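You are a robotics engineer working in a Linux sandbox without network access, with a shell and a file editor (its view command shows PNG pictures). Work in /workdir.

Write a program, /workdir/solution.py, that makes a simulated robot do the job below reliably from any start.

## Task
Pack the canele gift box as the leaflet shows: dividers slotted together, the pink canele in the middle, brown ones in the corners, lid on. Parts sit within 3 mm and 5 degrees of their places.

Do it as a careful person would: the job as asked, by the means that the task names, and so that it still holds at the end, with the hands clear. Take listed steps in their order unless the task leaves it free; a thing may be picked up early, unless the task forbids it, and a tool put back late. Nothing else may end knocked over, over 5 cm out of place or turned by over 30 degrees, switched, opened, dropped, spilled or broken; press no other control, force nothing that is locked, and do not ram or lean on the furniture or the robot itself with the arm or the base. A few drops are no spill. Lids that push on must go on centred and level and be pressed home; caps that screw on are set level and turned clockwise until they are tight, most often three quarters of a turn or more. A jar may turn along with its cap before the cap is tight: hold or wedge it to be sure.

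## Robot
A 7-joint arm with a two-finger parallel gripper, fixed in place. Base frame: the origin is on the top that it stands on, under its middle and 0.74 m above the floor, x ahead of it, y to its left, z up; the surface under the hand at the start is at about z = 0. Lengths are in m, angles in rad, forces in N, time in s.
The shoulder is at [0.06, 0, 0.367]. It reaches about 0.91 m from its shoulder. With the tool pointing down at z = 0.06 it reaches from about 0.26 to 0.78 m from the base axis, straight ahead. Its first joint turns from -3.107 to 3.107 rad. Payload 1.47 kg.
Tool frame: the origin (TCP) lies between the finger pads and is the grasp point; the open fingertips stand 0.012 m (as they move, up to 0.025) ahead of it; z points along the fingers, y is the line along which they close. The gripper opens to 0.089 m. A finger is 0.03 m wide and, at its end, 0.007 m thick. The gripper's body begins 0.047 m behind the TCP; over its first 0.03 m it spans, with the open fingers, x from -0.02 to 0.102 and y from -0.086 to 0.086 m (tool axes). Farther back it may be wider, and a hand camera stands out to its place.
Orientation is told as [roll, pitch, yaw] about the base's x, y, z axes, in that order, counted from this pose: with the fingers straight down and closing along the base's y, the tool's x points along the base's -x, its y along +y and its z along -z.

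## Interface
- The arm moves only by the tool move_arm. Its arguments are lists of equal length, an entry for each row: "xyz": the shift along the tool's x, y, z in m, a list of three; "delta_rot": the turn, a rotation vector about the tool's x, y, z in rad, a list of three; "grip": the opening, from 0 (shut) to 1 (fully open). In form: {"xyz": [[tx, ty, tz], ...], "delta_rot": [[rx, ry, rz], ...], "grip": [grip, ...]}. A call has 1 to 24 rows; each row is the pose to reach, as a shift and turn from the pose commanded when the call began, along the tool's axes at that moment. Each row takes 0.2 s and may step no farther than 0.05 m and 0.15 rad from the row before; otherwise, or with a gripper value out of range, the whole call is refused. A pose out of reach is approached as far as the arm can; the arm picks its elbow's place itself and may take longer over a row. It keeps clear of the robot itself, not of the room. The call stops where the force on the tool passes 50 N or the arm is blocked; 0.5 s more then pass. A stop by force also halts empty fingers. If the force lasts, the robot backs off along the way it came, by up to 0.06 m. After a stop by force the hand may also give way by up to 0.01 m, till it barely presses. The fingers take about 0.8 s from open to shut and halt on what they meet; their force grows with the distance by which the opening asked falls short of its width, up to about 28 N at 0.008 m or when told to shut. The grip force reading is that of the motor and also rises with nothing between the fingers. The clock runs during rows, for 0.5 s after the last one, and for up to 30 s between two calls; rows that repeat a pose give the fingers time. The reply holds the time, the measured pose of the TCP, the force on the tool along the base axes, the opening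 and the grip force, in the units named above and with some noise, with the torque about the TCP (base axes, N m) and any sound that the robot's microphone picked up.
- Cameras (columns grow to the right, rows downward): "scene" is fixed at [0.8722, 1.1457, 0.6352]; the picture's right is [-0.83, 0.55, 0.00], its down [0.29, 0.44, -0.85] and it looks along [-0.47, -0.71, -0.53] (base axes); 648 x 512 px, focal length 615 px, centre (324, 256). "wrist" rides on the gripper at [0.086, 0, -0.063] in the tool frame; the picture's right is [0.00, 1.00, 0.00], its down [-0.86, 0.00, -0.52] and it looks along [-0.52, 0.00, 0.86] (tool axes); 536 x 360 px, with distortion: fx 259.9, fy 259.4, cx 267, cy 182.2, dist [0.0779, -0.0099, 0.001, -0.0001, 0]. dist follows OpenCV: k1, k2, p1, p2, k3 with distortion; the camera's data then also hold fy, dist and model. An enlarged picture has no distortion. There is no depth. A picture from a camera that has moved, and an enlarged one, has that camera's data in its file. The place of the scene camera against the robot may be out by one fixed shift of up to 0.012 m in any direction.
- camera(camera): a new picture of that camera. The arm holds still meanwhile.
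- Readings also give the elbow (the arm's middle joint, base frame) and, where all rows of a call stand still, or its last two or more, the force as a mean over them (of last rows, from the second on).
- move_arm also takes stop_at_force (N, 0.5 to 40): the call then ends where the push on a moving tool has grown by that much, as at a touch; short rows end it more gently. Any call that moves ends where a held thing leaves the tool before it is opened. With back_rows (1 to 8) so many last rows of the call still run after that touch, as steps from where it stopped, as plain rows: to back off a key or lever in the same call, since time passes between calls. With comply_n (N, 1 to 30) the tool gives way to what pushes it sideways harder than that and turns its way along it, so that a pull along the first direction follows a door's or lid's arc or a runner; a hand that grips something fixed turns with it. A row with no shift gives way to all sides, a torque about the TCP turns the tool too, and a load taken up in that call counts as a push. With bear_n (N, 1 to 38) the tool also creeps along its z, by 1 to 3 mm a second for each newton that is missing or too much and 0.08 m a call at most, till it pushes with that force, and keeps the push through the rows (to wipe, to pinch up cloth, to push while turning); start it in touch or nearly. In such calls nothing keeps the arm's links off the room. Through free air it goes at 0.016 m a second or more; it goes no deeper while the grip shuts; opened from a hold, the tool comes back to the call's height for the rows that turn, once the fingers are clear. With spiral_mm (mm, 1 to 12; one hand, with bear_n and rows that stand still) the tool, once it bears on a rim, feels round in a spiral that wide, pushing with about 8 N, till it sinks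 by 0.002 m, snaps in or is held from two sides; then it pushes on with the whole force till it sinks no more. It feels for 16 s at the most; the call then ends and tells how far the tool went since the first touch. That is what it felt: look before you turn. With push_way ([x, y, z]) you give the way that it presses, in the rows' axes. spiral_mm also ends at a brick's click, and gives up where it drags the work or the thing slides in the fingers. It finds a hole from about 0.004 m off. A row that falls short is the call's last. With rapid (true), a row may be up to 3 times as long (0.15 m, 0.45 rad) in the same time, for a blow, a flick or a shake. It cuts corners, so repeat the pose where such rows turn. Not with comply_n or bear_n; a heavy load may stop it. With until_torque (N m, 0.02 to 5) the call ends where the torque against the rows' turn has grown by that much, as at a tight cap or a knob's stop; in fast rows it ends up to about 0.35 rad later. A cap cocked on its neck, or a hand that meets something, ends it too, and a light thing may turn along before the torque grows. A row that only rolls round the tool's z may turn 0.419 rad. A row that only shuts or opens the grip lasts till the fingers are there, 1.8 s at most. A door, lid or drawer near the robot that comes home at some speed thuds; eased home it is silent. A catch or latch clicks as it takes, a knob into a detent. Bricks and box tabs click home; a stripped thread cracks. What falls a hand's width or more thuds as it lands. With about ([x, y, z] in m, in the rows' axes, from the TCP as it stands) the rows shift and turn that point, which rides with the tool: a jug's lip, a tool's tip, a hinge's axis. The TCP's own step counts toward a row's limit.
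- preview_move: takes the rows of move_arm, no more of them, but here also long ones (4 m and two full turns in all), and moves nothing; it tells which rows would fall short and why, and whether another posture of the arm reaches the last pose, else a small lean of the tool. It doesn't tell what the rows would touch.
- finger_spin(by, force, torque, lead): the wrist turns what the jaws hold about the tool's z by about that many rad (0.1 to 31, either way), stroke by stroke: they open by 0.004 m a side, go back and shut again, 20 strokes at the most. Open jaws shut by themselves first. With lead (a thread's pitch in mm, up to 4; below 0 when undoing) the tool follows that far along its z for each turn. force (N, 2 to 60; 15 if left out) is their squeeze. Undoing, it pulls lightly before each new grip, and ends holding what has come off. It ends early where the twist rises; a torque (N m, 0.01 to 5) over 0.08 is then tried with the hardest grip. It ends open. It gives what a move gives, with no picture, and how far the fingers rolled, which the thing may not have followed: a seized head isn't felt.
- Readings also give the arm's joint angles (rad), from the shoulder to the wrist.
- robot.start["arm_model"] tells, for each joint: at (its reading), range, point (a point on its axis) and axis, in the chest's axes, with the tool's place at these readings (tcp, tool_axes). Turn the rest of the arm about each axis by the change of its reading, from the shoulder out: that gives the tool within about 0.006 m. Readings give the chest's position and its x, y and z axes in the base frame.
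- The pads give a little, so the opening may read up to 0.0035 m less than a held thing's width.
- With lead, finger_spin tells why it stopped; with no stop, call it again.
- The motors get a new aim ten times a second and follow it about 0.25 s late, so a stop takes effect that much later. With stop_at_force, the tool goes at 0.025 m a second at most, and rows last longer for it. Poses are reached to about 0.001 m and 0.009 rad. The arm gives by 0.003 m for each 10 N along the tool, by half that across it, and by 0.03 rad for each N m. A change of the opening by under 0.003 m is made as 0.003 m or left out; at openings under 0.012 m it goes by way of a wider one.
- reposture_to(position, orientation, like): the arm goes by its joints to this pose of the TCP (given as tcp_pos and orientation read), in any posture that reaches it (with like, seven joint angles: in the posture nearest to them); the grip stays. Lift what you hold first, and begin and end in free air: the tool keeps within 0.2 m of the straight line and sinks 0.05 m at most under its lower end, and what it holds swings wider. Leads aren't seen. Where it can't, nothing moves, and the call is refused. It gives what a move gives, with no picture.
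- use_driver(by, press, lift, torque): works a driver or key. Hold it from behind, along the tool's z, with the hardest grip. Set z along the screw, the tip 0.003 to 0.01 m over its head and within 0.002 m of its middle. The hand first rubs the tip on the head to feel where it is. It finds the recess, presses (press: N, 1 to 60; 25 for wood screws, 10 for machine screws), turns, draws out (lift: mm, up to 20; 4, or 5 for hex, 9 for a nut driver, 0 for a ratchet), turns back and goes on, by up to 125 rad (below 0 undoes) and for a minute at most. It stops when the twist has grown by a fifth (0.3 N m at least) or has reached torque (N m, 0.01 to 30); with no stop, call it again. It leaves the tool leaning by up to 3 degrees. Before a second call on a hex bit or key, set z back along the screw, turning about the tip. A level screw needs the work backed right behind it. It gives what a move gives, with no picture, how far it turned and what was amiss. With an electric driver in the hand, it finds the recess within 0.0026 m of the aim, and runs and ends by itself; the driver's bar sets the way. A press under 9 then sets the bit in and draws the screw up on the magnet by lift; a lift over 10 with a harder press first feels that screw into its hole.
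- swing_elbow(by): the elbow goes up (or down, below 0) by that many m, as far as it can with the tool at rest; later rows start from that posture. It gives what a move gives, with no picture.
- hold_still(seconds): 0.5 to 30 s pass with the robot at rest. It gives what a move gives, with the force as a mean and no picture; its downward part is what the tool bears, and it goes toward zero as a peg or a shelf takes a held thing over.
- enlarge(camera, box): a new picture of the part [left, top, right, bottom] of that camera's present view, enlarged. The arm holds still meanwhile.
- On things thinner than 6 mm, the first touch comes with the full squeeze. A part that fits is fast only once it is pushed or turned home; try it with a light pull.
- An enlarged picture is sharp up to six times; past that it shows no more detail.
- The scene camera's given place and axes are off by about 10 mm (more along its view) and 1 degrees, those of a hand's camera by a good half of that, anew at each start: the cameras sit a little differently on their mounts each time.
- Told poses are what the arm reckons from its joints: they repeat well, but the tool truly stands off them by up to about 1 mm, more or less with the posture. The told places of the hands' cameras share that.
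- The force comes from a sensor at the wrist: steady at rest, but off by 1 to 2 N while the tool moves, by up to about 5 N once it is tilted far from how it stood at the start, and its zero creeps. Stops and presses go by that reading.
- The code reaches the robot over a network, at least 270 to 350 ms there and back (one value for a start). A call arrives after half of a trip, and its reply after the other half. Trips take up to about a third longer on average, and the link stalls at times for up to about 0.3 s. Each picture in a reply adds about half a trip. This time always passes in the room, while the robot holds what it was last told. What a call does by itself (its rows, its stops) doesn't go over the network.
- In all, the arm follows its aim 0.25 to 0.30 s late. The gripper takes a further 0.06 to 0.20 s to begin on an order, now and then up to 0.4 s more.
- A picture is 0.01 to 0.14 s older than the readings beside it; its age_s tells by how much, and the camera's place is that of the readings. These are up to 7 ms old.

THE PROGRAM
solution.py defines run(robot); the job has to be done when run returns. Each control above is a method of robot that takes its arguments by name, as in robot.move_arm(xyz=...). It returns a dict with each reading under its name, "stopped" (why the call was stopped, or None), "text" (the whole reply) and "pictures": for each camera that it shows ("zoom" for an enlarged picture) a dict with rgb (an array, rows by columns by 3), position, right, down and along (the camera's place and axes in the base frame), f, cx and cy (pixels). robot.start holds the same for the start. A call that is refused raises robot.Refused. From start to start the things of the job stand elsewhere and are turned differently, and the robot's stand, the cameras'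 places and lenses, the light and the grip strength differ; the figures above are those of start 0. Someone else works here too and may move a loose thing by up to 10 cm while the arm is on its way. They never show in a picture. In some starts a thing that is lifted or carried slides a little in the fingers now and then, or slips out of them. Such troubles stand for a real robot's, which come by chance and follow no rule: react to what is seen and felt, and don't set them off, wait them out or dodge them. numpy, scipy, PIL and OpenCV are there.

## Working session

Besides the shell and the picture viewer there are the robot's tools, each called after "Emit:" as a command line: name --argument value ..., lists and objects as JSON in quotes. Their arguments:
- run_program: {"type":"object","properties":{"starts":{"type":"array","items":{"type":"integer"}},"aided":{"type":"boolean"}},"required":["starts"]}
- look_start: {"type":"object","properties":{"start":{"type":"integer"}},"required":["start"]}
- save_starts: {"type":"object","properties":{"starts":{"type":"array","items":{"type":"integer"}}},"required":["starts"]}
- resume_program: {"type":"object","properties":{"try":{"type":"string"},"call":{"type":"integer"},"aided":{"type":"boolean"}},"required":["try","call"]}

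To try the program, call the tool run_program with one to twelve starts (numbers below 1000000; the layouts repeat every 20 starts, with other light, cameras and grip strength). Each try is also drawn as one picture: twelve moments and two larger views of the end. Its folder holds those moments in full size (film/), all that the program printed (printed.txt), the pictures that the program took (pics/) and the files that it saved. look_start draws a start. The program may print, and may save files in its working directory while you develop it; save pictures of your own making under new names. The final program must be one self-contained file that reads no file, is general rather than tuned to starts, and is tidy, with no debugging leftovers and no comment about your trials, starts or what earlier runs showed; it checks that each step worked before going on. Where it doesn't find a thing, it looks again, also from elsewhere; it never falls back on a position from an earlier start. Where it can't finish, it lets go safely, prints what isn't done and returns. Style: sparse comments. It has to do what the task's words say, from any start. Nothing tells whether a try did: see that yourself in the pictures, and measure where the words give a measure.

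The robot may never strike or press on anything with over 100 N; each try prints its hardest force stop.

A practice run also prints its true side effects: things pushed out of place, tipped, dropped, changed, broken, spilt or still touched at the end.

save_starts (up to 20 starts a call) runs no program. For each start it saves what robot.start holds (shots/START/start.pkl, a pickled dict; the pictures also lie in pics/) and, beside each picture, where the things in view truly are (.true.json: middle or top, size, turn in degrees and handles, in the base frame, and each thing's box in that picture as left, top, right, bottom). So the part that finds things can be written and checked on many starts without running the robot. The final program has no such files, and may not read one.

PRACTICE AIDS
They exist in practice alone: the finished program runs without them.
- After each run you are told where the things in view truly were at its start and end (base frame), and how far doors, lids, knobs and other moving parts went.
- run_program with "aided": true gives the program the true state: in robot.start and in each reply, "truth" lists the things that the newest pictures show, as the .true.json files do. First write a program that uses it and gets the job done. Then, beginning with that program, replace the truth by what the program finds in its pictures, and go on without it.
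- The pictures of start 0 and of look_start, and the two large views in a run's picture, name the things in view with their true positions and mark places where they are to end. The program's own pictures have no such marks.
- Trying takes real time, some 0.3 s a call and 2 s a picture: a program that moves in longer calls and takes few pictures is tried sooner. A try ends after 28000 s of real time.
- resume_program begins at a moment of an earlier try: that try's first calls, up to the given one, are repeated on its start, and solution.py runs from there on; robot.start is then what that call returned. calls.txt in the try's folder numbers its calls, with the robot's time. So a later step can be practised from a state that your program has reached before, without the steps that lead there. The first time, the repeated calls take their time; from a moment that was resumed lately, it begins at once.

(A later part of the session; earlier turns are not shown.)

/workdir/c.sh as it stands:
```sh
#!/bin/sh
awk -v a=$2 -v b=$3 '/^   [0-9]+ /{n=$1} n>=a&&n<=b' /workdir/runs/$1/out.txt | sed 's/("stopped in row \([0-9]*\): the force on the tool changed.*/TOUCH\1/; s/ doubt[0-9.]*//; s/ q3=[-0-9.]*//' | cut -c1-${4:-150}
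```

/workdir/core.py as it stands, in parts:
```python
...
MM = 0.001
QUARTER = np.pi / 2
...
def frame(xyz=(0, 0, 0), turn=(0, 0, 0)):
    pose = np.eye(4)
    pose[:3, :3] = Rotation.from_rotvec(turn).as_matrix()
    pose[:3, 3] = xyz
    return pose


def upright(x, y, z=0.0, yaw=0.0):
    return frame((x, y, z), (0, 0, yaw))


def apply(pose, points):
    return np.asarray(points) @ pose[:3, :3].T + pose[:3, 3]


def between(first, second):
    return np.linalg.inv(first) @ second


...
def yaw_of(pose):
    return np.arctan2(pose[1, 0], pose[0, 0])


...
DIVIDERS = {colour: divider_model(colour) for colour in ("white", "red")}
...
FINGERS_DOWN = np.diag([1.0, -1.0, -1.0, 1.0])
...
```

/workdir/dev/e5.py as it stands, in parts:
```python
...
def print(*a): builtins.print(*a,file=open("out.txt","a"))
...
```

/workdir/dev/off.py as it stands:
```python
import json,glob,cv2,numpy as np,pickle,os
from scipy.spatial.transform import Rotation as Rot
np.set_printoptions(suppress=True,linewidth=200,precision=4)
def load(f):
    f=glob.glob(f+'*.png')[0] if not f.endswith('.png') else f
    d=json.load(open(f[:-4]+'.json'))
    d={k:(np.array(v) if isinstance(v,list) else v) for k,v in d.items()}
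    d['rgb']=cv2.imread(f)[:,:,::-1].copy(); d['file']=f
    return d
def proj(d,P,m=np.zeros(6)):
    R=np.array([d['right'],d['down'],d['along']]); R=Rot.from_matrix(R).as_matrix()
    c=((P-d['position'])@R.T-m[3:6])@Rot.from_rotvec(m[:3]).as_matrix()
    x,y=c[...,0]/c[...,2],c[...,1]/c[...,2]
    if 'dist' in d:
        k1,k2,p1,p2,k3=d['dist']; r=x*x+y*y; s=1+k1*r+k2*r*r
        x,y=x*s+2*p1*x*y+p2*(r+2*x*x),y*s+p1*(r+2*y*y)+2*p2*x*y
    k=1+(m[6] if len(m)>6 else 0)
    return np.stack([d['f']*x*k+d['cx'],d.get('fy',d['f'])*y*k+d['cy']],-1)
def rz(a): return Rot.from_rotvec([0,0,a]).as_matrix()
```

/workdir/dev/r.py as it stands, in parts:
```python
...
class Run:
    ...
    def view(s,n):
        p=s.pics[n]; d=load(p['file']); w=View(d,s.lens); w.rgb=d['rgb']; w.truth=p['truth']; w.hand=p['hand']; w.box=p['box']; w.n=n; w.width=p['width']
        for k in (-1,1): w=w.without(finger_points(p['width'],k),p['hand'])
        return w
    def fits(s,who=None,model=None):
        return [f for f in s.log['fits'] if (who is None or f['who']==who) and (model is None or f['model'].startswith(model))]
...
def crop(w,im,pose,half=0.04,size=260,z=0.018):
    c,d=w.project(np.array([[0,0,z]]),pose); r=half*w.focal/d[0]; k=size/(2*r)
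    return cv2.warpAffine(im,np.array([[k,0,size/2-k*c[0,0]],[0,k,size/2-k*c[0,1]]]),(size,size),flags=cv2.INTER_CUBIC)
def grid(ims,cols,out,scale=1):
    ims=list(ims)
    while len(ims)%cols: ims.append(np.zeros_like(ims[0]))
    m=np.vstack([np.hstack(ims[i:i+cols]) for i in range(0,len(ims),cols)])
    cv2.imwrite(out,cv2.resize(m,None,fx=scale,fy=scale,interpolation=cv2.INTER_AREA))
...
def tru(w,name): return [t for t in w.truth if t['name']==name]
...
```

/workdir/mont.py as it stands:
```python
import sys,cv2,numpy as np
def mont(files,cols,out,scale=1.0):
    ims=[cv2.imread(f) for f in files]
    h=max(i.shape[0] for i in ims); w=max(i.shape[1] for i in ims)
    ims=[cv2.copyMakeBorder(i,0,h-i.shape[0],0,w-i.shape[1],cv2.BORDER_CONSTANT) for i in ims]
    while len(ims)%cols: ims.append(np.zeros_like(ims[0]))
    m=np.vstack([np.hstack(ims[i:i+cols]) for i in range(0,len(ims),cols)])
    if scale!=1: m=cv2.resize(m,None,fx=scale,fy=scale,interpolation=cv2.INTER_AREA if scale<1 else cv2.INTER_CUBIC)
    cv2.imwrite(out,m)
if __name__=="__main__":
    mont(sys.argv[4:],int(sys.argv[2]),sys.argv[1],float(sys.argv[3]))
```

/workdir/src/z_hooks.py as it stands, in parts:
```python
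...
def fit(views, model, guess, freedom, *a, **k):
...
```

View /workdir/m1.png

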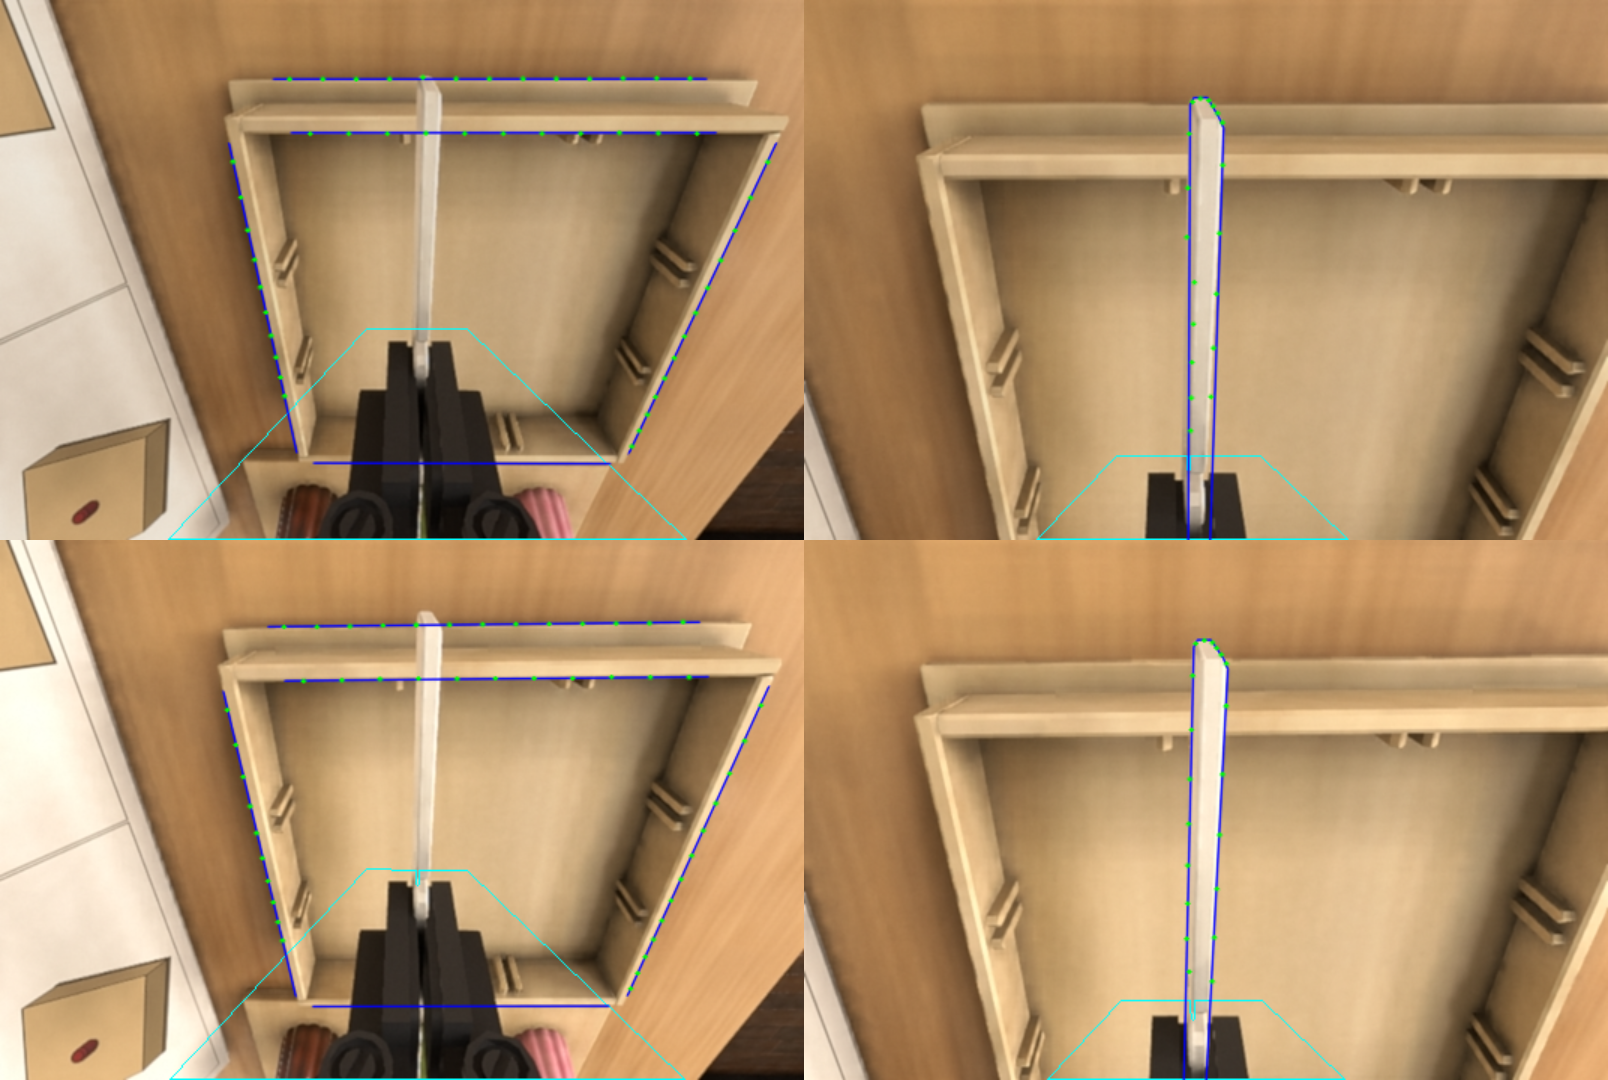

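```bash
cd /workdir/dev && cat > d2.py <<'E'
from r import *
R=Run('018_start23')
print([(n,p['who'][-2:]) for n,p in R.pics.items()][:14])
ims=[]
for n in (13,15):
    w=R.view(n); box=R.pics[25]['box'] if 25 in R.pics else w.box
    box=[p['box'] for k,p in R.pics.items() if k>16][0]
    for k,y in ((0,.0275),(0,-.0275),(1,.0275),(3,.0275)):
        P=box@upright(0,0,0,k*QUARTER)@upright(0.079,y,0)
        ims.append(crop(w,np.ascontiguousarray(w.rgb[:,:,::-1]),P,0.02,380,0.022))
grid(ims,4,'/workdir/m1.png')
E
python d2.py
cd /workdir; for r in 20 22 23 24 28 33 39 46; do echo == $r; awk '/^STEP/{printf "\n%s %s: ", $2,$3} /divider_in_hand/{match($0,/d\[[^]]*\] m[0-9.]*/); printf "{%s} ", substr($0,RSTART,RLENGTH)} /touch5 \(/{gsub(/[][]/," "); printf "%s ", $6}' runs/018_start$r/out.txt | grep divider | cut -c1-250; done
```

```text
[(3, ['get_bearings', 'find_box']), (5, ['g', 'get_bearings']), (8, ['get_bearings', 'look_at']), (10, ['get_bearings', 'look_at']), (12, ['get_bearings', 'look_at']), (14, ['get_bearings', 'look_at']), (16, ['get_bearings', 'look_at']), (18, ['search', 'overview']), (20, ['pack_divider', 'fetch_divider']), (26, ['insert_divider', 'line_up']), (27, ['insert_divider', 'divider_in_hand']), (34, ['inspect', 'look_at']), (36, ['search', 'overview']), (38, ['pack_divider', 'fetch_divider'])]
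== 20
pack_divider white: {d[-0.4 -0.2  0. ] m1.00} 42. 
pack_divider white: {d[-0.5 -0.4  0. ] m1.00} 62.9 43.1 
pack_divider red: {d[-1.7 -0.1  0. ] m1.00} 67.1 43.2 
pack_divider red: 
pack_divider red: 
pack_divider red: 
== 22
pack_divider white: {d[ 0.1 -1.3  0. ] m1.00} 45.8 45.5 45.4 45.4 45.5 45.2 45.2 {d[-0.3  0.2  0. ] m1.00} 45.2 45.3 45. 45.2 45.2 45. 44.9 {d[-0.2  0.2  0. ] m1.00} 44.9 45.1 44.9 45. 44.7 44.7 44.9 
pack_divider white: {d[ 0.3 -0.6 -0. ] m1.00} 43.1 
pack_divider white: {d[-0.4 -0.5  0. ] m1.00} 43.1 
pack_divider red: {d[0.3 0.3 0. ] m1.00} 42.9 
pack_divider red: 
pack_divider red: 
pack_divider red: 
== 23
pack_divider white: {d[ 0.1 -0.   0. ] m1.00} 43.1 
pack_divider white: {d[ 0.1 -0.7  0. ] m1.00} 42.5 
pack_divider red: {d[0.4 0.7 0. ] m1.00} 42.7 
pack_divider red: {d[0.4 0.1 0. ] m1.00} 42.9 
== 24
pack_divider white: {d[-0.1 -0.   0. ] m1.00} 42.8 
pack_divider white: {d[-0.3 -0.2  0. ] m1.00} 42.6 
pack_divider red: {d[-3.1  0.5  0. ] m1.00} 42.7 
pack_divider red: {d[-2.5  0.6  0. ] m1.00} 42.8 
== 28
pack_divider white: {d[-0.1 -1.9  0. ] m0.89} 65.4 65.8 65.4 64.7 64.8 65.9 66.6 {d[-0.4 -0.4  0. ] m0.79} 63.7 62.6 62.3 62.3 60.9 61.6 61.5 {d[ 1.1 -0.5  0. ] m0.80} 59.9 60.2 59.6 59.5 57.6 58.5 58.5 
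pack_divider white: {d[-0.  -0.7  0. ] m1.00} 42.7 
pack_divider white: {d[ 0.1 -0.1  0. ] m1.00} 43.2 
pack_divider red: {d[ 0.6 -0.8  0. ] m1.00} 43.2 
pack_divider red: 
pack_divider red: 
pack_divider red: 
== 33
pack_divider white: {d[-0.3 -2.   0. ] m0.68} 62.5 60.3 59.3 57.5 55.9 55.9 54. {d[-1.6  1.   0. ] m0.68} 53.8 53.9 52.8 52.9 52.7 52.7 54.2 {d[ 0.   0.1 -0. ] m0.63} 52.9 52.9 53.1 52.9 52.5 52.4 53.6 
pack_divider white: {d[-0.3 -1.6  0. ] m0.68} 42.8 
pack_divider white: {d[-0.6 -2.1  0. ] m0.65} 65.6 65.9 64. 44.3 
pack_divider red: {d[0.3 0.1 0. ] m1.00} 65.1 42.3 
pack_divider red: {d[ 0.1 -0.3  0. ] m0.95} 42.1 
== 39
pack_divider white: {d[-0.5 -0.2  0. ] m1.00} 42.8 
pack_divider white: {d[-0.2 -0.3  0. ] m1.00} 63.9 42.7 
pack_divider red: {d[-2.5 -0.2 -0. ] m1.00} 42.6 
pack_divider red: {d[-1.9  0.4  0. ] m1.00} 43.1 
== 46
pack_divider white: {d[-0.  -1.4  0. ] m0.71} 65.4 66.8 65.1 64.8 65.3 43. 
pack_divider white: {d[ 0.1 -1.9  0. ] m0.86} 43.5 
pack_divider red: {d[-0.   0.3  0. ] m1.00} 43. 
pack_divider red: {d[-0. -0.  0.] m1.00} 43.1 Traceback (most recent call last):
  File "/workdir/dev/d2.py", line 6, in <module>
    w=R.view(n); box=R.pics[25]['box'] if 25 in R.pics else w.box
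  File "/workdir/dev/r.py", line 16, in view
    p=s.pics[n]; d=load(p['file']); w=View(d,s.lens); w.rgb=d['rgb']; w.truth=p['truth']; w.hand=p['hand']; w.box=p['box']; w.n=n; w.width=p['width']
      ~~~~~~^^^
KeyError: 13
```

```bash
cd /workdir/dev && sed -i 's/for n in (13,15)/for n in (14,16)/; s/box=R.pics\[25\].*//' d2.py && python d2.py >/dev/null && echo ok
```

```text
ok
```

View /workdir/m1.png

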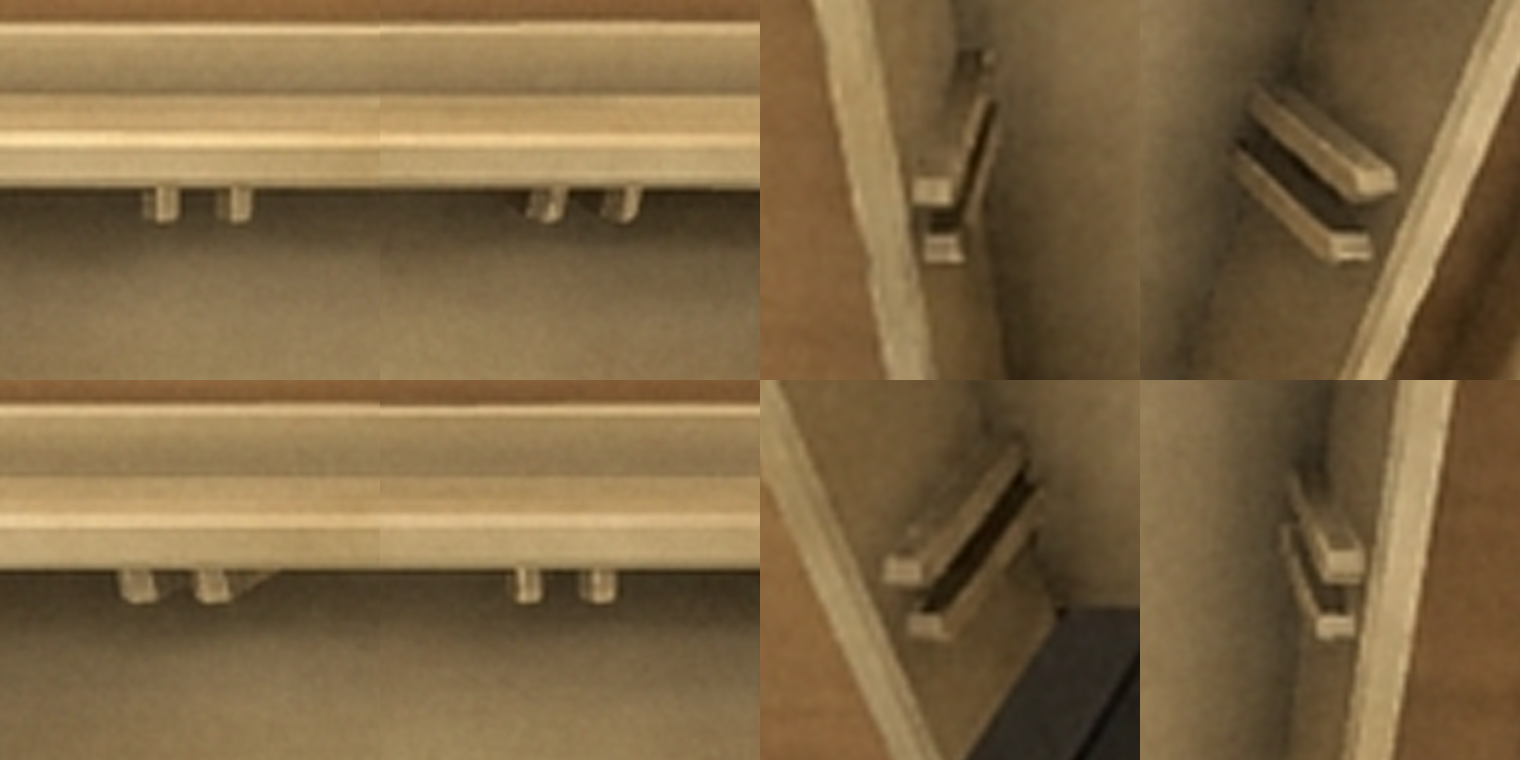

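```bash
cd /workdir/dev && cat > d3.py <<'E'
from r import *
np.set_printoptions(suppress=True,linewidth=200,precision=2)
rows=[]
for name in ['017_start1']+['018_start%d'%k for k in (20,22,23,24,28,33,39,46)]:
    R=Run(name); fits=R.log['fits']
    last=None
    for i,f in enumerate(fits):
        if f['who']!='divider_in_hand': continue
        first=any(g['who']=='fetch_divider' for g in fits[max(0,i-3):i])
        if not first: continue
        n=f['n'][0]; w=R.view(n); col=f['model'][4:]; M=DIVIDERS[col]
        held=between(w.hand,f['guess'])
        h=frame((held[0,3],0,held[2,3]))@FINGERS_DOWN
        g=w.hand@h
        a=fit([w],M,g,(0.005,0,0,0,0,0),(0.005,0.003,0.0015))
        b=fit([w],M,a.pose,(0.001,0.0005,0,0,0,0.008),(0.001,),0.5*MM)
        if not w.truth: continue
        mid=apply(b.pose,(0,0,.013)); t=min(tru(w,'box divider'),key=lambda t:np.linalg.norm(t['centre']-mid))
        tb=tru(w,'paulownia box')[0]
        box=[x for x in fits[:i] if x['model']=='box'][-1]['pose']
        eb=box[:3,3]+(0,0,.016)-tb['centre']
        ax=g[:3,:3]
        e=lambda P:((apply(P,(0,0,.013))-t['centre']-eb)@ax*1000)[:2]
        rows.append(np.r_[e(f['pose']),e(a.pose),e(b.pose),col=='red'])
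        print(name,n,col,'old',e(f['pose']),'%.2f'%np.degrees(yaw_of(between(g,f['pose']))),'x-only',e(a.pose),'m%.2f'%a.match,'new',e(b.pose),(between(g,b.pose)[:2,3]*1000),'%.2f'%np.degrees(yaw_of(between(g,b.pose))),'m%.2f'%b.match)
rows=np.array(rows)
for k in (0,1): r=rows[rows[:,-1]==k]; print(r.mean(0),r.std(0))
E
python d3.py
```

```text
017_start1 27 white old [-0.03  0.65] -0.16 x-only [-0.22  0.88] m0.95 new [-0.04  0.54] [-0.21 -0.34] -0.10 m1.00
017_start1 45 white old [-0.42 -0.16] -0.17 x-only [-0.56  0.31] m0.20 new [-0.44 -0.16] [ 0.15 -0.47] -0.21 m1.00
017_start1 63 red old [-0.83 -0.43] -0.11 x-only [-0.81 -0.64] m1.00 new [-0.83 -0.5 ] [0.12 0.15] -0.06 m1.00
017_start1 85 red old [0.6  0.69] -0.18 x-only [0.54 0.65] m1.00 new [0.62 0.69] [-0.17  0.05] -0.21 m1.00
018_start20 26 white old [ 0.69 -0.77] 0.09 x-only [ 0.6  -0.29] m1.00 new [ 0.67 -0.61] [-0.48 -0.31] -0.05 m1.00
018_start20 44 white old [0.1  0.38] -0.04 x-only [0.01 0.74] m1.00 new [0.08 0.4 ] [-0.6  -0.34] -0.08 m1.00
018_start20 64 red old [-0.37  0.84] 0.01 x-only [-0.27  0.08] m0.37 new [-0.42  0.5 ] [-1.77  0.42] 0.27 m1.00
018_start22 27 white old [ 0.43 -1.08] 0.29 x-only [ 0.27 -0.42] m0.95 new [ 0.4 -0.9] [ 0.06 -0.48] 0.12 m1.00
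018_start22 98 white old [-0.28 -0.7 ] 0.31 x-only [-0.49  0.06] m0.95 new [-0.29 -0.44] [ 0.32 -0.5 ] 0.10 m1.00
018_start22 116 white old [ 0.22 -0.86] 0.35 x-only [ 0.21 -0.32] m1.00 new [ 0.22 -0.68] [-0.35 -0.36] 0.20 m1.00
018_start22 134 red old [ 0.26 -0.13] 0.23 x-only [ 0.19 -0.37] m0.82 new [ 0.23 -0.12] [0.22 0.26] 0.23 m1.00
018_start23 27 white old [ 0.05 -0.38] 0.19 x-only [ 0.05 -0.08] m1.00 new [ 0.05 -0.25] [ 0.06 -0.16] 0.09 m1.00
018_start23 45 white old [-0.28  0.33] 0.01 x-only [-0.27  0.67] m1.00 new [-0.31  0.39] [ 0.06 -0.28] -0.04 m1.00
018_start23 63 red old [0.64 0.11] -0.06 x-only [ 0.6  -0.38] m1.00 new [ 0.62 -0.06] [0.34 0.32] 0.07 m1.00
018_start23 81 red old [0.05 0.42] 0.04 x-only [0.05 0.32] m1.00 new [0.06 0.46] [0.35 0.15] 0.01 m1.00
018_start24 27 white old [ 0.01 -0.71] 0.08 x-only [-0.   -0.58] m1.00 new [ 0.01 -0.68] [-0.04 -0.11] 0.06 m1.00
018_start24 45 white old [-0.83  0.11] 0.18 x-only [-0.84  0.39] m1.00 new [-0.82  0.2 ] [-0.26 -0.19] 0.10 m1.00
018_start24 63 red old [-0.91  0.36] -0.14 x-only [-0.81 -0.42] m0.53 new [-0.98 -0.13] [-3.19  0.29] 0.25 m1.00
018_start24 81 red old [-0.42  0.28] -0.15 x-only [-0.29 -0.35] m0.89 new [-0.47 -0.18] [-2.5   0.16] 0.22 m1.00
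018_start28 26 white old [-0.69 -2.27] 0.93 x-only [-0.14 -0.15] m0.20 new [-0.76 -0.77] [-0.22 -0.62] -0.19 m0.85
018_start28 97 white old [-0.21 -0.19] -0.22 x-only [0.31 0.37] m0.30 new [-0.23 -0.11] [-0.09 -0.48] -0.27 m0.90
018_start28 115 white old [ 0.69 -0.17] -0.32 x-only [ 1.1  -0.02] m0.95 new [ 0.67 -0.21] [ 0.07 -0.19] -0.28 m1.00
018_start28 133 red old [ 0.79 -0.5 ] 0.18 x-only [1.01 0.11] m0.75 new [ 0.76 -0.31] [ 0.61 -0.42] 0.04 m1.00
018_start33 27 white old [-0.5  -1.64] 1.57 x-only [-0.42  0.63] m0.65 new [-0.39  0.34] [-0.19 -0.29] 0.24 m0.95
018_start33 100 white old [-0.   -0.03] 0.95 x-only [-0.16  1.02] m0.68 new [-0.04  0.84] [-0.33 -0.17] 0.28 m0.89
018_start33 119 white old [ 0.28 -1.63] 1.48 x-only [0.16 0.24] m0.89 new [0.28 0.49] [-0.57  0.24] -0.01 m0.95
018_start33 145 red old [-0.65  0.35] 0.33 x-only [-2.38 -0.2 ] m0.30 new [-1.61  0.27] [-0.68  0.47] 0.30 m0.95
018_start33 165 red old [-0.52 -0.6 ] 0.43 x-only [-0.82 -0.5 ] m0.95 new [-0.58 -0.5 ] [ 0.07 -0.  ] 0.34 m1.00
018_start39 27 white old [ 0.66 -0.32] 0.31 x-only [0.71 0.31] m1.00 new [ 0.64 -0.09] [-0.5 -0.4] 0.13 m1.00
018_start39 45 white old [-0.52  0.26] 0.18 x-only [-0.5   0.54] m1.00 new [-0.52  0.34] [-0.25 -0.2 ] 0.11 m1.00
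018_start39 67 red old [0.23 0.18] 0.20 x-only [0.16 0.17] m1.00 new [0.21 0.25] [-2.57  0.08] 0.15 m1.00
018_start39 85 red old [-0.74 -0.06] 0.13 x-only [-0.84 -0.42] m0.68 new [-0.75 -0.22] [-1.93  0.2 ] 0.29 m1.00
018_start46 26 white old [-0.05 -1.58] 0.39 x-only [-0.03 -0.51] m0.38 new [-0.03 -0.5 ] [0.   0.01] -0.02 m0.77
018_start46 54 white old [ 0.14 -1.13] 0.55 x-only [0.08 0.2 ] m0.50 new [0.08 0.17] [ 0.   -0.03] -0.15 m0.71
018_start46 72 red old [ 0.29 -0.31] 0.10 x-only [ 0.3  -0.45] m1.00 new [ 0.3  -0.33] [0.   0.11] 0.12 m1.00
018_start46 90 red old [-0.24 -0.28] 0.16 x-only [-0.24 -0.25] m1.00 new [-0.23 -0.25] [0. 0.] 0.12 m1.00
[-0.03 -0.57 -0.01  0.19 -0.04 -0.08  0.  ] [0.42 0.76 0.45 0.45 0.42 0.49 0.  ]
[-0.12  0.06 -0.24 -0.18 -0.2  -0.03  1.  ] [0.55 0.42 0.8  0.35 0.66 0.36 0.  ]
```

```bash
cd /workdir && ls shots/11 shots/11/pics && python - <<'E'
import json,glob
for s in (11,18,19,2,14,4):
    seen={}
    for f in glob.glob(f'shots/{s}/pics/*.true.json')+glob.glob(f'shots/{s}/*.true.json'):
        d=json.load(open(f))
        d=d if isinstance(d,list) else d.get('things',d)
        for t in d:
            seen[(t['name'],tuple(t.get('centre',t.get('top',[]))))]=t
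    print('==',s)
    for k,t in seen.items():
        if s in (11,18,19) or 'canele' in k[0]: print(' ',k,t.get('size'),t.get('yaw'),t.get('tilt'))
E
python mont.py m1.png 3 0.9 shots/11/pics/000_scene.png shots/18/pics/000_scene.png shots/19/pics/000_scene.png shots/2/pics/000_scene.png shots/14/pics/000_scene.png shots/4/pics/000_scene.png; grep -n "TROUBLE" -B8 runs/018_start23/out.txt | cut -c1-170
```

```text
shots/11:
pics
start.pkl

shots/11/pics:
000_scene.json
000_scene.png
000_scene.true.json
000_wrist.json
000_wrist.png
000_wrist.true.json
== 11
  ('paulownia box', (0.402, 0.385, 0.016)) [0.186, 0.186, 0.032] 95.0 0
  ('box divider', (0.386, 0.531, 0.023)) [0.161, 0.003, 0.026] 173.0 0
  ('box divider', (0.389, 0.564, 0.023)) [0.161, 0.003, 0.026] 173.0 0
  ('box divider', (0.393, 0.598, 0.023)) [0.161, 0.003, 0.026] 173.0 0
  ('box divider', (0.397, 0.632, 0.023)) [0.161, 0.003, 0.026] 173.0 0
  ('plain canele', (0.325, 0.055, 0.029)) [0.037, 0.037, 0.037] 90.0 0
  ('plain canele', (0.325, 0.13, 0.029)) [0.037, 0.037, 0.037] 107.0 0
  ('plain canele', (0.325, 0.205, 0.029)) [0.037, 0.037, 0.037] 124.0 0
  ('plain canele', (0.4, 0.055, 0.029)) [0.037, 0.037, 0.037] 141.0 0
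  ('matcha canele', (0.4, 0.13, 0.029)) [0.037, 0.037, 0.037] 158.0 0
  ('matcha canele', (0.4, 0.205, 0.029)) [0.037, 0.037, 0.037] 175.0 0
  ('matcha canele', (0.456, -0.023, 0.017)) [0.037, 0.037, 0.037] 165.0 94
  ('matcha canele', (0.475, 0.13, 0.029)) [0.037, 0.037, 0.037] -151.0 0
  ('berry canele', (0.475, 0.205, 0.029)) [0.037, 0.037, 0.037] -134.0 0
  ('wooden box lid', (0.407, 0.77, 0.036)) [0.184, 0.184, 0.071] 92.0 0
  ('canele box leaflet', (0.159, 0.408, 0.133)) [0.42, 0.193, 0.265] 88.0 0
== 18
  ('paulownia box', (0.285, 0.379, 0.016)) [0.186, 0.186, 0.032] 77.0 0
  ('box divider', (0.294, 0.539, 0.023)) [0.161, 0.003, 0.026] -174.0 0
  ('box divider', (0.29, 0.573, 0.023)) [0.161, 0.003, 0.026] -174.0 0
  ('box divider', (0.287, 0.607, 0.023)) [0.161, 0.003, 0.026] -174.0 0
  ('box divider', (0.283, 0.641, 0.023)) [0.161, 0.003, 0.026] -174.0 0
  ('plain canele', (0.234, 0.035, 0.029)) [0.037, 0.037, 0.037] -57.0 0
  ('plain canele', (0.225, 0.13, 0.029)) [0.037, 0.037, 0.037] 107.0 0
  ('plain canele', (0.225, 0.205, 0.029)) [0.037, 0.037, 0.037] 124.0 0
  ('plain canele', (0.3, 0.055, 0.029)) [0.037, 0.037, 0.037] 141.0 0
  ('matcha canele', (0.3, 0.13, 0.029)) [0.037, 0.037, 0.037] 158.0 0
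  ('matcha canele', (0.3, 0.205, 0.029)) [0.037, 0.037, 0.037] 175.0 0
  ('matcha canele', (0.367, 0.001, 0.024)) [0.037, 0.037, 0.037] -130.0 22
  ('matcha canele', (0.375, 0.13, 0.029)) [0.037, 0.037, 0.037] -151.0 0
  ('berry canele', (0.375, 0.205, 0.029)) [0.037, 0.037, 0.037] -134.0 0
  ('wooden box lid', (0.298, 0.784, 0.036)) [0.184, 0.184, 0.071] 90.0 0
  ('canele box leaflet', (0.061, 0.431, 0.133)) [0.42, 0.193, 0.265] 91.0 0
== 19
  ('paulownia box', (0.326, 0.382, 0.016)) [0.186, 0.186, 0.032] 99.0 0
  ('box divider', (0.276, 0.535, 0.023)) [0.161, 0.003, 0.026] -177.0 0
  ('box divider', (0.274, 0.569, 0.023)) [0.161, 0.003, 0.026] -177.0 0
  ('box divider', (0.272, 0.603, 0.023)) [0.161, 0.003, 0.026] -177.0 0
  ('box divider', (0.27, 0.637, 0.023)) [0.161, 0.003, 0.026] -177.0 0
  ('plain canele', (0.225, 0.055, 0.029)) [0.037, 0.037, 0.037] 90.0 0
  ('plain canele', (0.225, 0.13, 0.029)) [0.037, 0.037, 0.037] 107.0 0
  ('plain canele', (0.225, 0.205, 0.029)) [0.037, 0.037, 0.037] 124.0 0
  ('plain canele', (0.3, 0.055, 0.029)) [0.037, 0.037, 0.037] 141.0 0
  ('matcha canele', (0.3, 0.13, 0.029)) [0.037, 0.037, 0.037] 158.0 0
  ('matcha canele', (0.3, 0.205, 0.029)) [0.037, 0.037, 0.037] 175.0 0
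  ('matcha canele', (0.367, 0.02, 0.029)) [0.037, 0.037, 0.037] 115.0 0
  ('matcha canele', (0.375, 0.13, 0.029)) [0.037, 0.037, 0.037] -151.0 0
  ('berry canele', (0.375, 0.205, 0.029)) [0.037, 0.037, 0.037] -134.0 0
  ('wooden box lid', (0.227, 0.786, 0.036)) [0.184, 0.184, 0.071] 95.0 0
  ('canele board', (0.3, 0.13, 0.005)) [0.23, 0.23, 0.01] 90.0 0
== 2
  ('plain canele', (0.325, 0.055, 0.029)) [0.037, 0.037, 0.037] 90.0 0
  ('plain canele', (0.325, 0.13, 0.029)) [0.037, 0.037, 0.037] 107.0 0
  ('plain canele', (0.325, 0.205, 0.029)) [0.037, 0.037, 0.037] 124.0 0
  ('plain canele', (0.4, 0.055, 0.029)) [0.037, 0.037, 0.037] 141.0 0
  ('matcha canele', (0.4, 0.13, 0.029)) [0.037, 0.037, 0.037] 158.0 0
  ('matcha canele', (0.4, 0.205, 0.029)) [0.037, 0.037, 0.037] 175.0 0
  ('matcha canele', (0.443, -0.017, 0.019)) [0.037, 0.037, 0.037] -98.0 0
  ('matcha canele', (0.475, 0.13, 0.029)) [0.037, 0.037, 0.037] -151.0 0
  ('berry canele', (0.475, 0.205, 0.029)) [0.037, 0.037, 0.037] -134.0 0
  ('canele board', (0.4, 0.13, 0.005)) [0.23, 0.23, 0.01] 90.0 0
== 14
  ('plain canele', (0.325, 0.005, 0.029)) [0.037, 0.037, 0.037] 90.0 0
  ('plain canele', (0.325, 0.08, 0.029)) [0.037, 0.037, 0.037] 107.0 0
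  ('plain canele', (0.325, 0.155, 0.029)) [0.037, 0.037, 0.037] 124.0 0
  ('plain canele', (0.4, 0.005, 0.029)) [0.037, 0.037, 0.037] 141.0 0
  ('matcha canele', (0.4, 0.08, 0.029)) [0.037, 0.037, 0.037] 158.0 0
  ('matcha canele', (0.4, 0.155, 0.029)) [0.037, 0.037, 0.037] 175.0 0
  ('matcha canele', (0.46, -0.063, 0.019)) [0.037, 0.037, 0.037] -77.0 0
  ('matcha canele', (0.475, 0.08, 0.029)) [0.037, 0.037, 0.037] -151.0 0
  ('berry canele', (0.475, 0.155, 0.029)) [0.037, 0.037, 0.037] -134.0 0
  ('canele box leaflet', (0.157, 0.362, 0.133)) [0.42, 0.193, 0.265] 88.0 0
== 4
  ('plain canele', (0.375, 0.005, 0.029)) [0.037, 0.037, 0.037] 90.0 0
  ('plain canele', (0.375, 0.08, 0.029)) [0.037, 0.037, 0.037] 107.0 0
  ('plain canele', (0.375, 0.155, 0.029)) [0.037, 0.037, 0.037] 124.0 0
  ('plain canele', (0.45, 0.005, 0.029)) [0.037, 0.037, 0.037] 141.0 0
  ('matcha canele', (0.45, 0.08, 0.029)) [0.037, 0.037, 0.037] 158.0 0
  ('matcha canele', (0.45, 0.155, 0.029)) [0.037, 0.037, 0.037] 175.0 0
  ('matcha canele', (0.49, -0.064, 0.019)) [0.037, 0.037, 0.037] -32.0 0
  ('matcha canele', (0.525, 0.08, 0.029)) [0.037, 0.037, 0.037] -151.0 0
  ('berry canele', (0.525, 0.155, 0.029)) [0.037, 0.037, 0.037] -134.0 0
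  ('canele board', (0.45, 0.08, 0.005)) [0.23, 0.23, 0.01] 90.0 0
196-   192 move t306 [394.5 307.5  96.2] F[0.7, 0.2, -0.2] w40.4/41.0 g0.1 q3=-0.36  
197-     fit#193 track_box box [391.5 362.6 0.0 y2.9 t0.0] d[-0.1  0.2  0. ] m0.95 n41 doubt0.10 err [-0.5  0.6  0. ] tyaw 93.0 ttilt 0
198-     fit#194 canele_in_cell can-green [394.4 307.3 6.0 y2.9 t0.0] d[ 0.1 -0.4  0. ] m0.97 n31 doubt0.26 err [-0.6  0.3 -0.5] tyaw 24.0 ttilt 0
199-STEP pack_canele brown
200-   195 move t308 [393.9 307.4  99.6] F[0.2, -0.3, 0.1] w40.4/41.0 g0.1 q3=-0.37  
201-   196 move t311 [435.   19.7 255. ] F[0.4, -0.2, -0.1] w88.4/88.8 g0.0 q3=-0.77  
202-   197 repo t313 [435.2  19.6 255.7] F[0.5, -0.4, -0.3] w88.4/-1.0 g0.1 q3=-0.68  
203-   199 move t316 [322.5 130.8  94.3] F[0.2, -0.5, 0.2] w42.8/43.0 g0.1 q3=-0.55  
204:TROUBLE pack_canele the brown canele is no longer there call 200
```

View /workdir/m1.png

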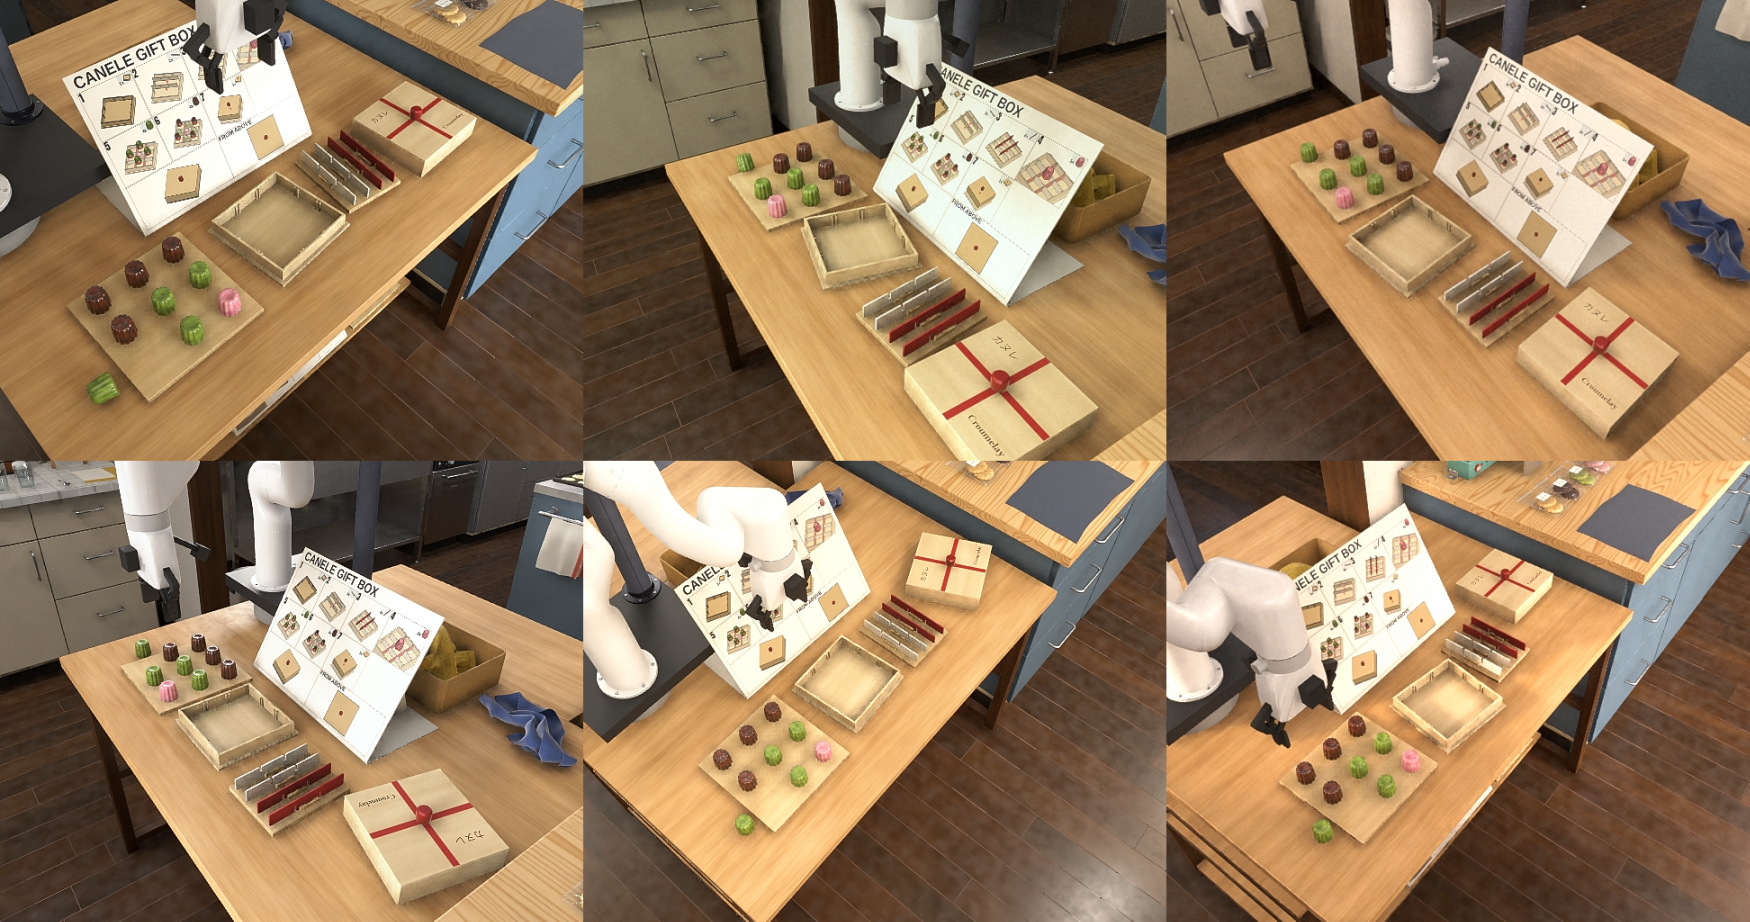

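```bash
cd /workdir && python - <<'E'
import pickle,numpy as np
for r in (20,22,23,24,28,33,39,46):
    L=pickle.load(open(f'runs/018_start{r}/log.pkl','rb'))
    prev={}
    print('==',r)
    first={}
    for p in L['pics']:
        for t in p['truth']:
            if t['name'] in('paulownia box','wooden box lid','canele board','canele box leaflet','divider rack'):
                c=np.array(t['centre'])
                if t['name'] in prev and np.linalg.norm(c-prev[t['name']])>0.008: print(p['n'],t['name'],prev[t['name']],c)
                prev[t['name']]=c
    print(set(t['name'] for p in L['pics'] for t in p['truth']))
L=pickle.load(open(f'runs/018_start23/log.pkl','rb'))
for p in L['pics']:
    if p['n'] in (198,200,204,205): print(p['n'],[(t['centre'],t['tilt']) for t in p['truth'] if t['name']=='plain canele'])
E
./c.sh 018_start39 225 300 150 | grep -v fit# | head -50
```

```text
== 20
{'divider board', 'box divider', 'wooden box lid', 'canele box leaflet', 'paulownia box', 'berry canele', 'plain canele', 'canele board', 'matcha canele'}
== 22
{'divider board', 'box divider', 'wooden box lid', 'canele box leaflet', 'paulownia box', 'berry canele', 'plain canele', 'canele board', 'matcha canele'}
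== 23
307 wooden box lid [0.351 0.786 0.036] [0.382 0.561 0.161]
309 wooden box lid [0.382 0.561 0.161] [0.392 0.361 0.091]
316 wooden box lid [0.392 0.361 0.091] [0.392 0.362 0.042]
{'divider board', 'box divider', 'wooden box lid', 'canele box leaflet', 'paulownia box', 'berry canele', 'plain canele', 'canele board', 'matcha canele'}
== 24
296 wooden box lid [0.359 0.737 0.036] [0.51  0.531 0.162]
298 wooden box lid [0.51  0.531 0.162] [0.483 0.333 0.091]
305 wooden box lid [0.483 0.333 0.091] [0.485 0.333 0.042]
{'divider board', 'box divider', 'wooden box lid', 'canele box leaflet', 'paulownia box', 'berry canele', 'plain canele', 'canele board', 'matcha canele'}
== 28
{'divider board', 'box divider', 'wooden box lid', 'canele box leaflet', 'paulownia box', 'berry canele', 'plain canele', 'canele board', 'matcha canele'}
== 33
389 wooden box lid [0.454 0.748 0.036] [0.385 0.525 0.161]
391 wooden box lid [0.385 0.525 0.161] [0.393 0.327 0.091]
398 wooden box lid [0.393 0.327 0.091] [0.394 0.326 0.042]
{'divider board', 'box divider', 'wooden box lid', 'canele box leaflet', 'paulownia box', 'berry canele', 'plain canele', 'canele board', 'matcha canele'}
== 39
{'divider board', 'box divider', 'wooden box lid', 'canele box leaflet', 'paulownia box', 'berry canele', 'plain canele', 'canele board', 'matcha canele'}
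== 46
{'divider board', 'box divider', 'wooden box lid', 'canele box leaflet', 'paulownia box', 'berry canele', 'plain canele', 'canele board', 'matcha canele'}
198 [([0.325, 0.055, 0.029], 0), ([0.325, 0.13, 0.029], 0), ([0.325, 0.205, 0.029], 0), ([0.4, 0.055, 0.029], 0)]
200 [([0.325, 0.055, 0.029], 0), ([0.366, 0.086, 0.029], 0), ([0.325, 0.205, 0.029], 0), ([0.4, 0.055, 0.029], 0)]
204 [([0.325, 0.055, 0.029], 0), ([0.366, 0.086, 0.029], 0), ([0.325, 0.205, 0.029], 0), ([0.4, 0.055, 0.029], 0)]
   225 move t366 [222.2 125.3  95.5] F[-0.1, 0.2, -0.1] w42.8/43.0 g0.1  
   227 move t368 [224.9 130.   77. ] F[-0.7, -0.2, 0.0] w42.8/43.0 g0.0  
   228 move t372 [225.  130.4  61.1] F[-0.4, 0.2, 0.0] w42.8/43.0 g0.1 touch3 
   229 move t374 [224.9 130.3  61.2] F[-0.3, 0.2, 0.5] w32.4/29.7 g5.2  
   231 move t377 [224.8 130.4 110.5] F[-0.1, 0.1, -0.7] w32.0/29.7 g5.4  
   232 move t381 [263.9 428.1 112.4] F[-0.5, 0.1, -0.4] w32.0/29.7 g5.9  
   235 move t383 [263.6 428.   97.5] F[-0.2, 0.3, -0.3] w32.0/29.7 g5.7  
   236 move t386 [263.  428.6  63. ] F[-0.1, 0.2, -0.4] w32.0/29.7 g5.1 touch3 
   237 move t389 [263.2 428.7  57.3] F[-0.5, 0.5, 0.0] w32.0/29.7 g6.1 touch2.5 TOUCH8
   238 move t390 [263.3 428.7  57.2] F[-0.4, 0.4, -0.3] w41.6/41.0 g0.1  
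   239 move t392 [263.1 428.6  75. ] F[-0.4, 0.1, -0.4] w41.6/41.0 g0.0  
   240 move t393 [263.2 427.8  95.8] F[-0.5, 0.2, -0.4] w41.6/41.0 g0.1  
STEP pack_canele brown
   243 move t396 [263.3 428.  100.1] F[-0.2, 0.2, -0.2] w41.6/41.0 g0.1  
   244 move t398 [186.1 120.6 255.3] F[-0.5, 0.5, -0.4] w88.8/88.8 g0.1  
   245 repo t400 [186.6 120.1 255.2] F[-0.4, 0.2, -0.4] w88.8/-1.0 g0.0  
   247 move t402 [297.8  54.1  94.4] F[-0.3, 0.4, -0.1] w43.2/43.0 g0.0  
   249 move t404 [299.2  55.3  77.1] F[-0.1, 0.0, -0.2] w43.2/43.0 g0.0  
   250 move t406 [300.3  55.1  60.7] F[-0.1, 0.0, -0.2] w43.2/43.0 g0.0 touch3 
   251 move t408 [300.1  55.2  60.8] F[-0.2, 0.1, 0.1] w32.0/29.7 g5.9  
   253 move t410 [298.7  55.4 110.8] F[-0.1, 0.3, -0.4] w32.0/29.7 g6.2  
   254 move t414 [391.  336.3 112. ] F[-0.1, 0.0, -0.6] w32.0/29.7 g6.2  
   257 move t416 [390.1 336.9  96.5] F[-0.2, 0.4, -0.6] w32.0/29.7 g6.3  
   258 move t420 [389.9 336.5  62. ] F[-0.3, 0.1, -0.3] w32.0/29.7 g5.7 touch3 
   259 move t422 [390.  336.5  57.2] F[-0.1, 0.3, -0.5] w32.0/29.7 g6.2 touch2.5 
   260 move t424 [390.  336.5  57.2] F[-0.3, 0.2, -0.1] w41.6/41.0 g0.1  
   261 move t426 [389.6 337.   75.8] F[-0.2, 0.0, -0.5] w41.6/41.0 g0.1  
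   262 move t427 [388.7 336.7  96. ] F[-0.3, 0.0, -0.3] w41.6/41.0 g0.2  
STEP pack_canele brown
   265 move t429 [388.4 336.6 100.3] F[-0.3, 0.1, -0.7] w41.6/41.0 g0.1  
   266 move t432 [264.6  48.2 256.1] F[-0.3, 0.2, -0.4] w88.8/88.8 g0.1  
   267 repo t434 [263.6  47.8 256.5] F[-0.4, 0.2, -0.1] w88.8/-1.0 g0.1  
   269 move t436 [246.3  51.5 176.5] F[-0.1, 0.2, -0.1] w43.2/43.0 g0.0  (None, ['out of reach, approached as far as the arm can: row 3 (row 3: joint 
TROUBLE pack_canele the hand fell short of its goal call 269
   270 move t439 [246.4  51.5 176.6] F[0.1, 0.1, -0.1] w54.7/55.2 g0.1  
STEP pack_canele brown
   271 move t440 [244.9  51.9 178.5] F[0.0, 0.1, -0.4] w88.8/88.8 g0.0  (None, ['out of reach, approached as far as the arm can: row 1 (row 1: joint 2
TROUBLE pack_canele the hand fell short of its goal call 271
   272 move t441 [244.9  51.9 178.5] F[-0.2, 0.2, -0.3] w88.8/88.8 g0.0  
STEP pack_canele brown
   273 move t442 [243.5  52.4 183.7] F[-0.3, 0.2, -0.5] w88.8/88.8 g0.0  (None, ['out of reach, approached as far as the arm can: row 1 (row 1: joint 
TROUBLE pack_canele the hand fell short of its goal call 273
   274 move t444 [243.4  52.3 183.6] F[-0.5, 0.2, -0.5] w88.8/88.8 g0.0  
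```

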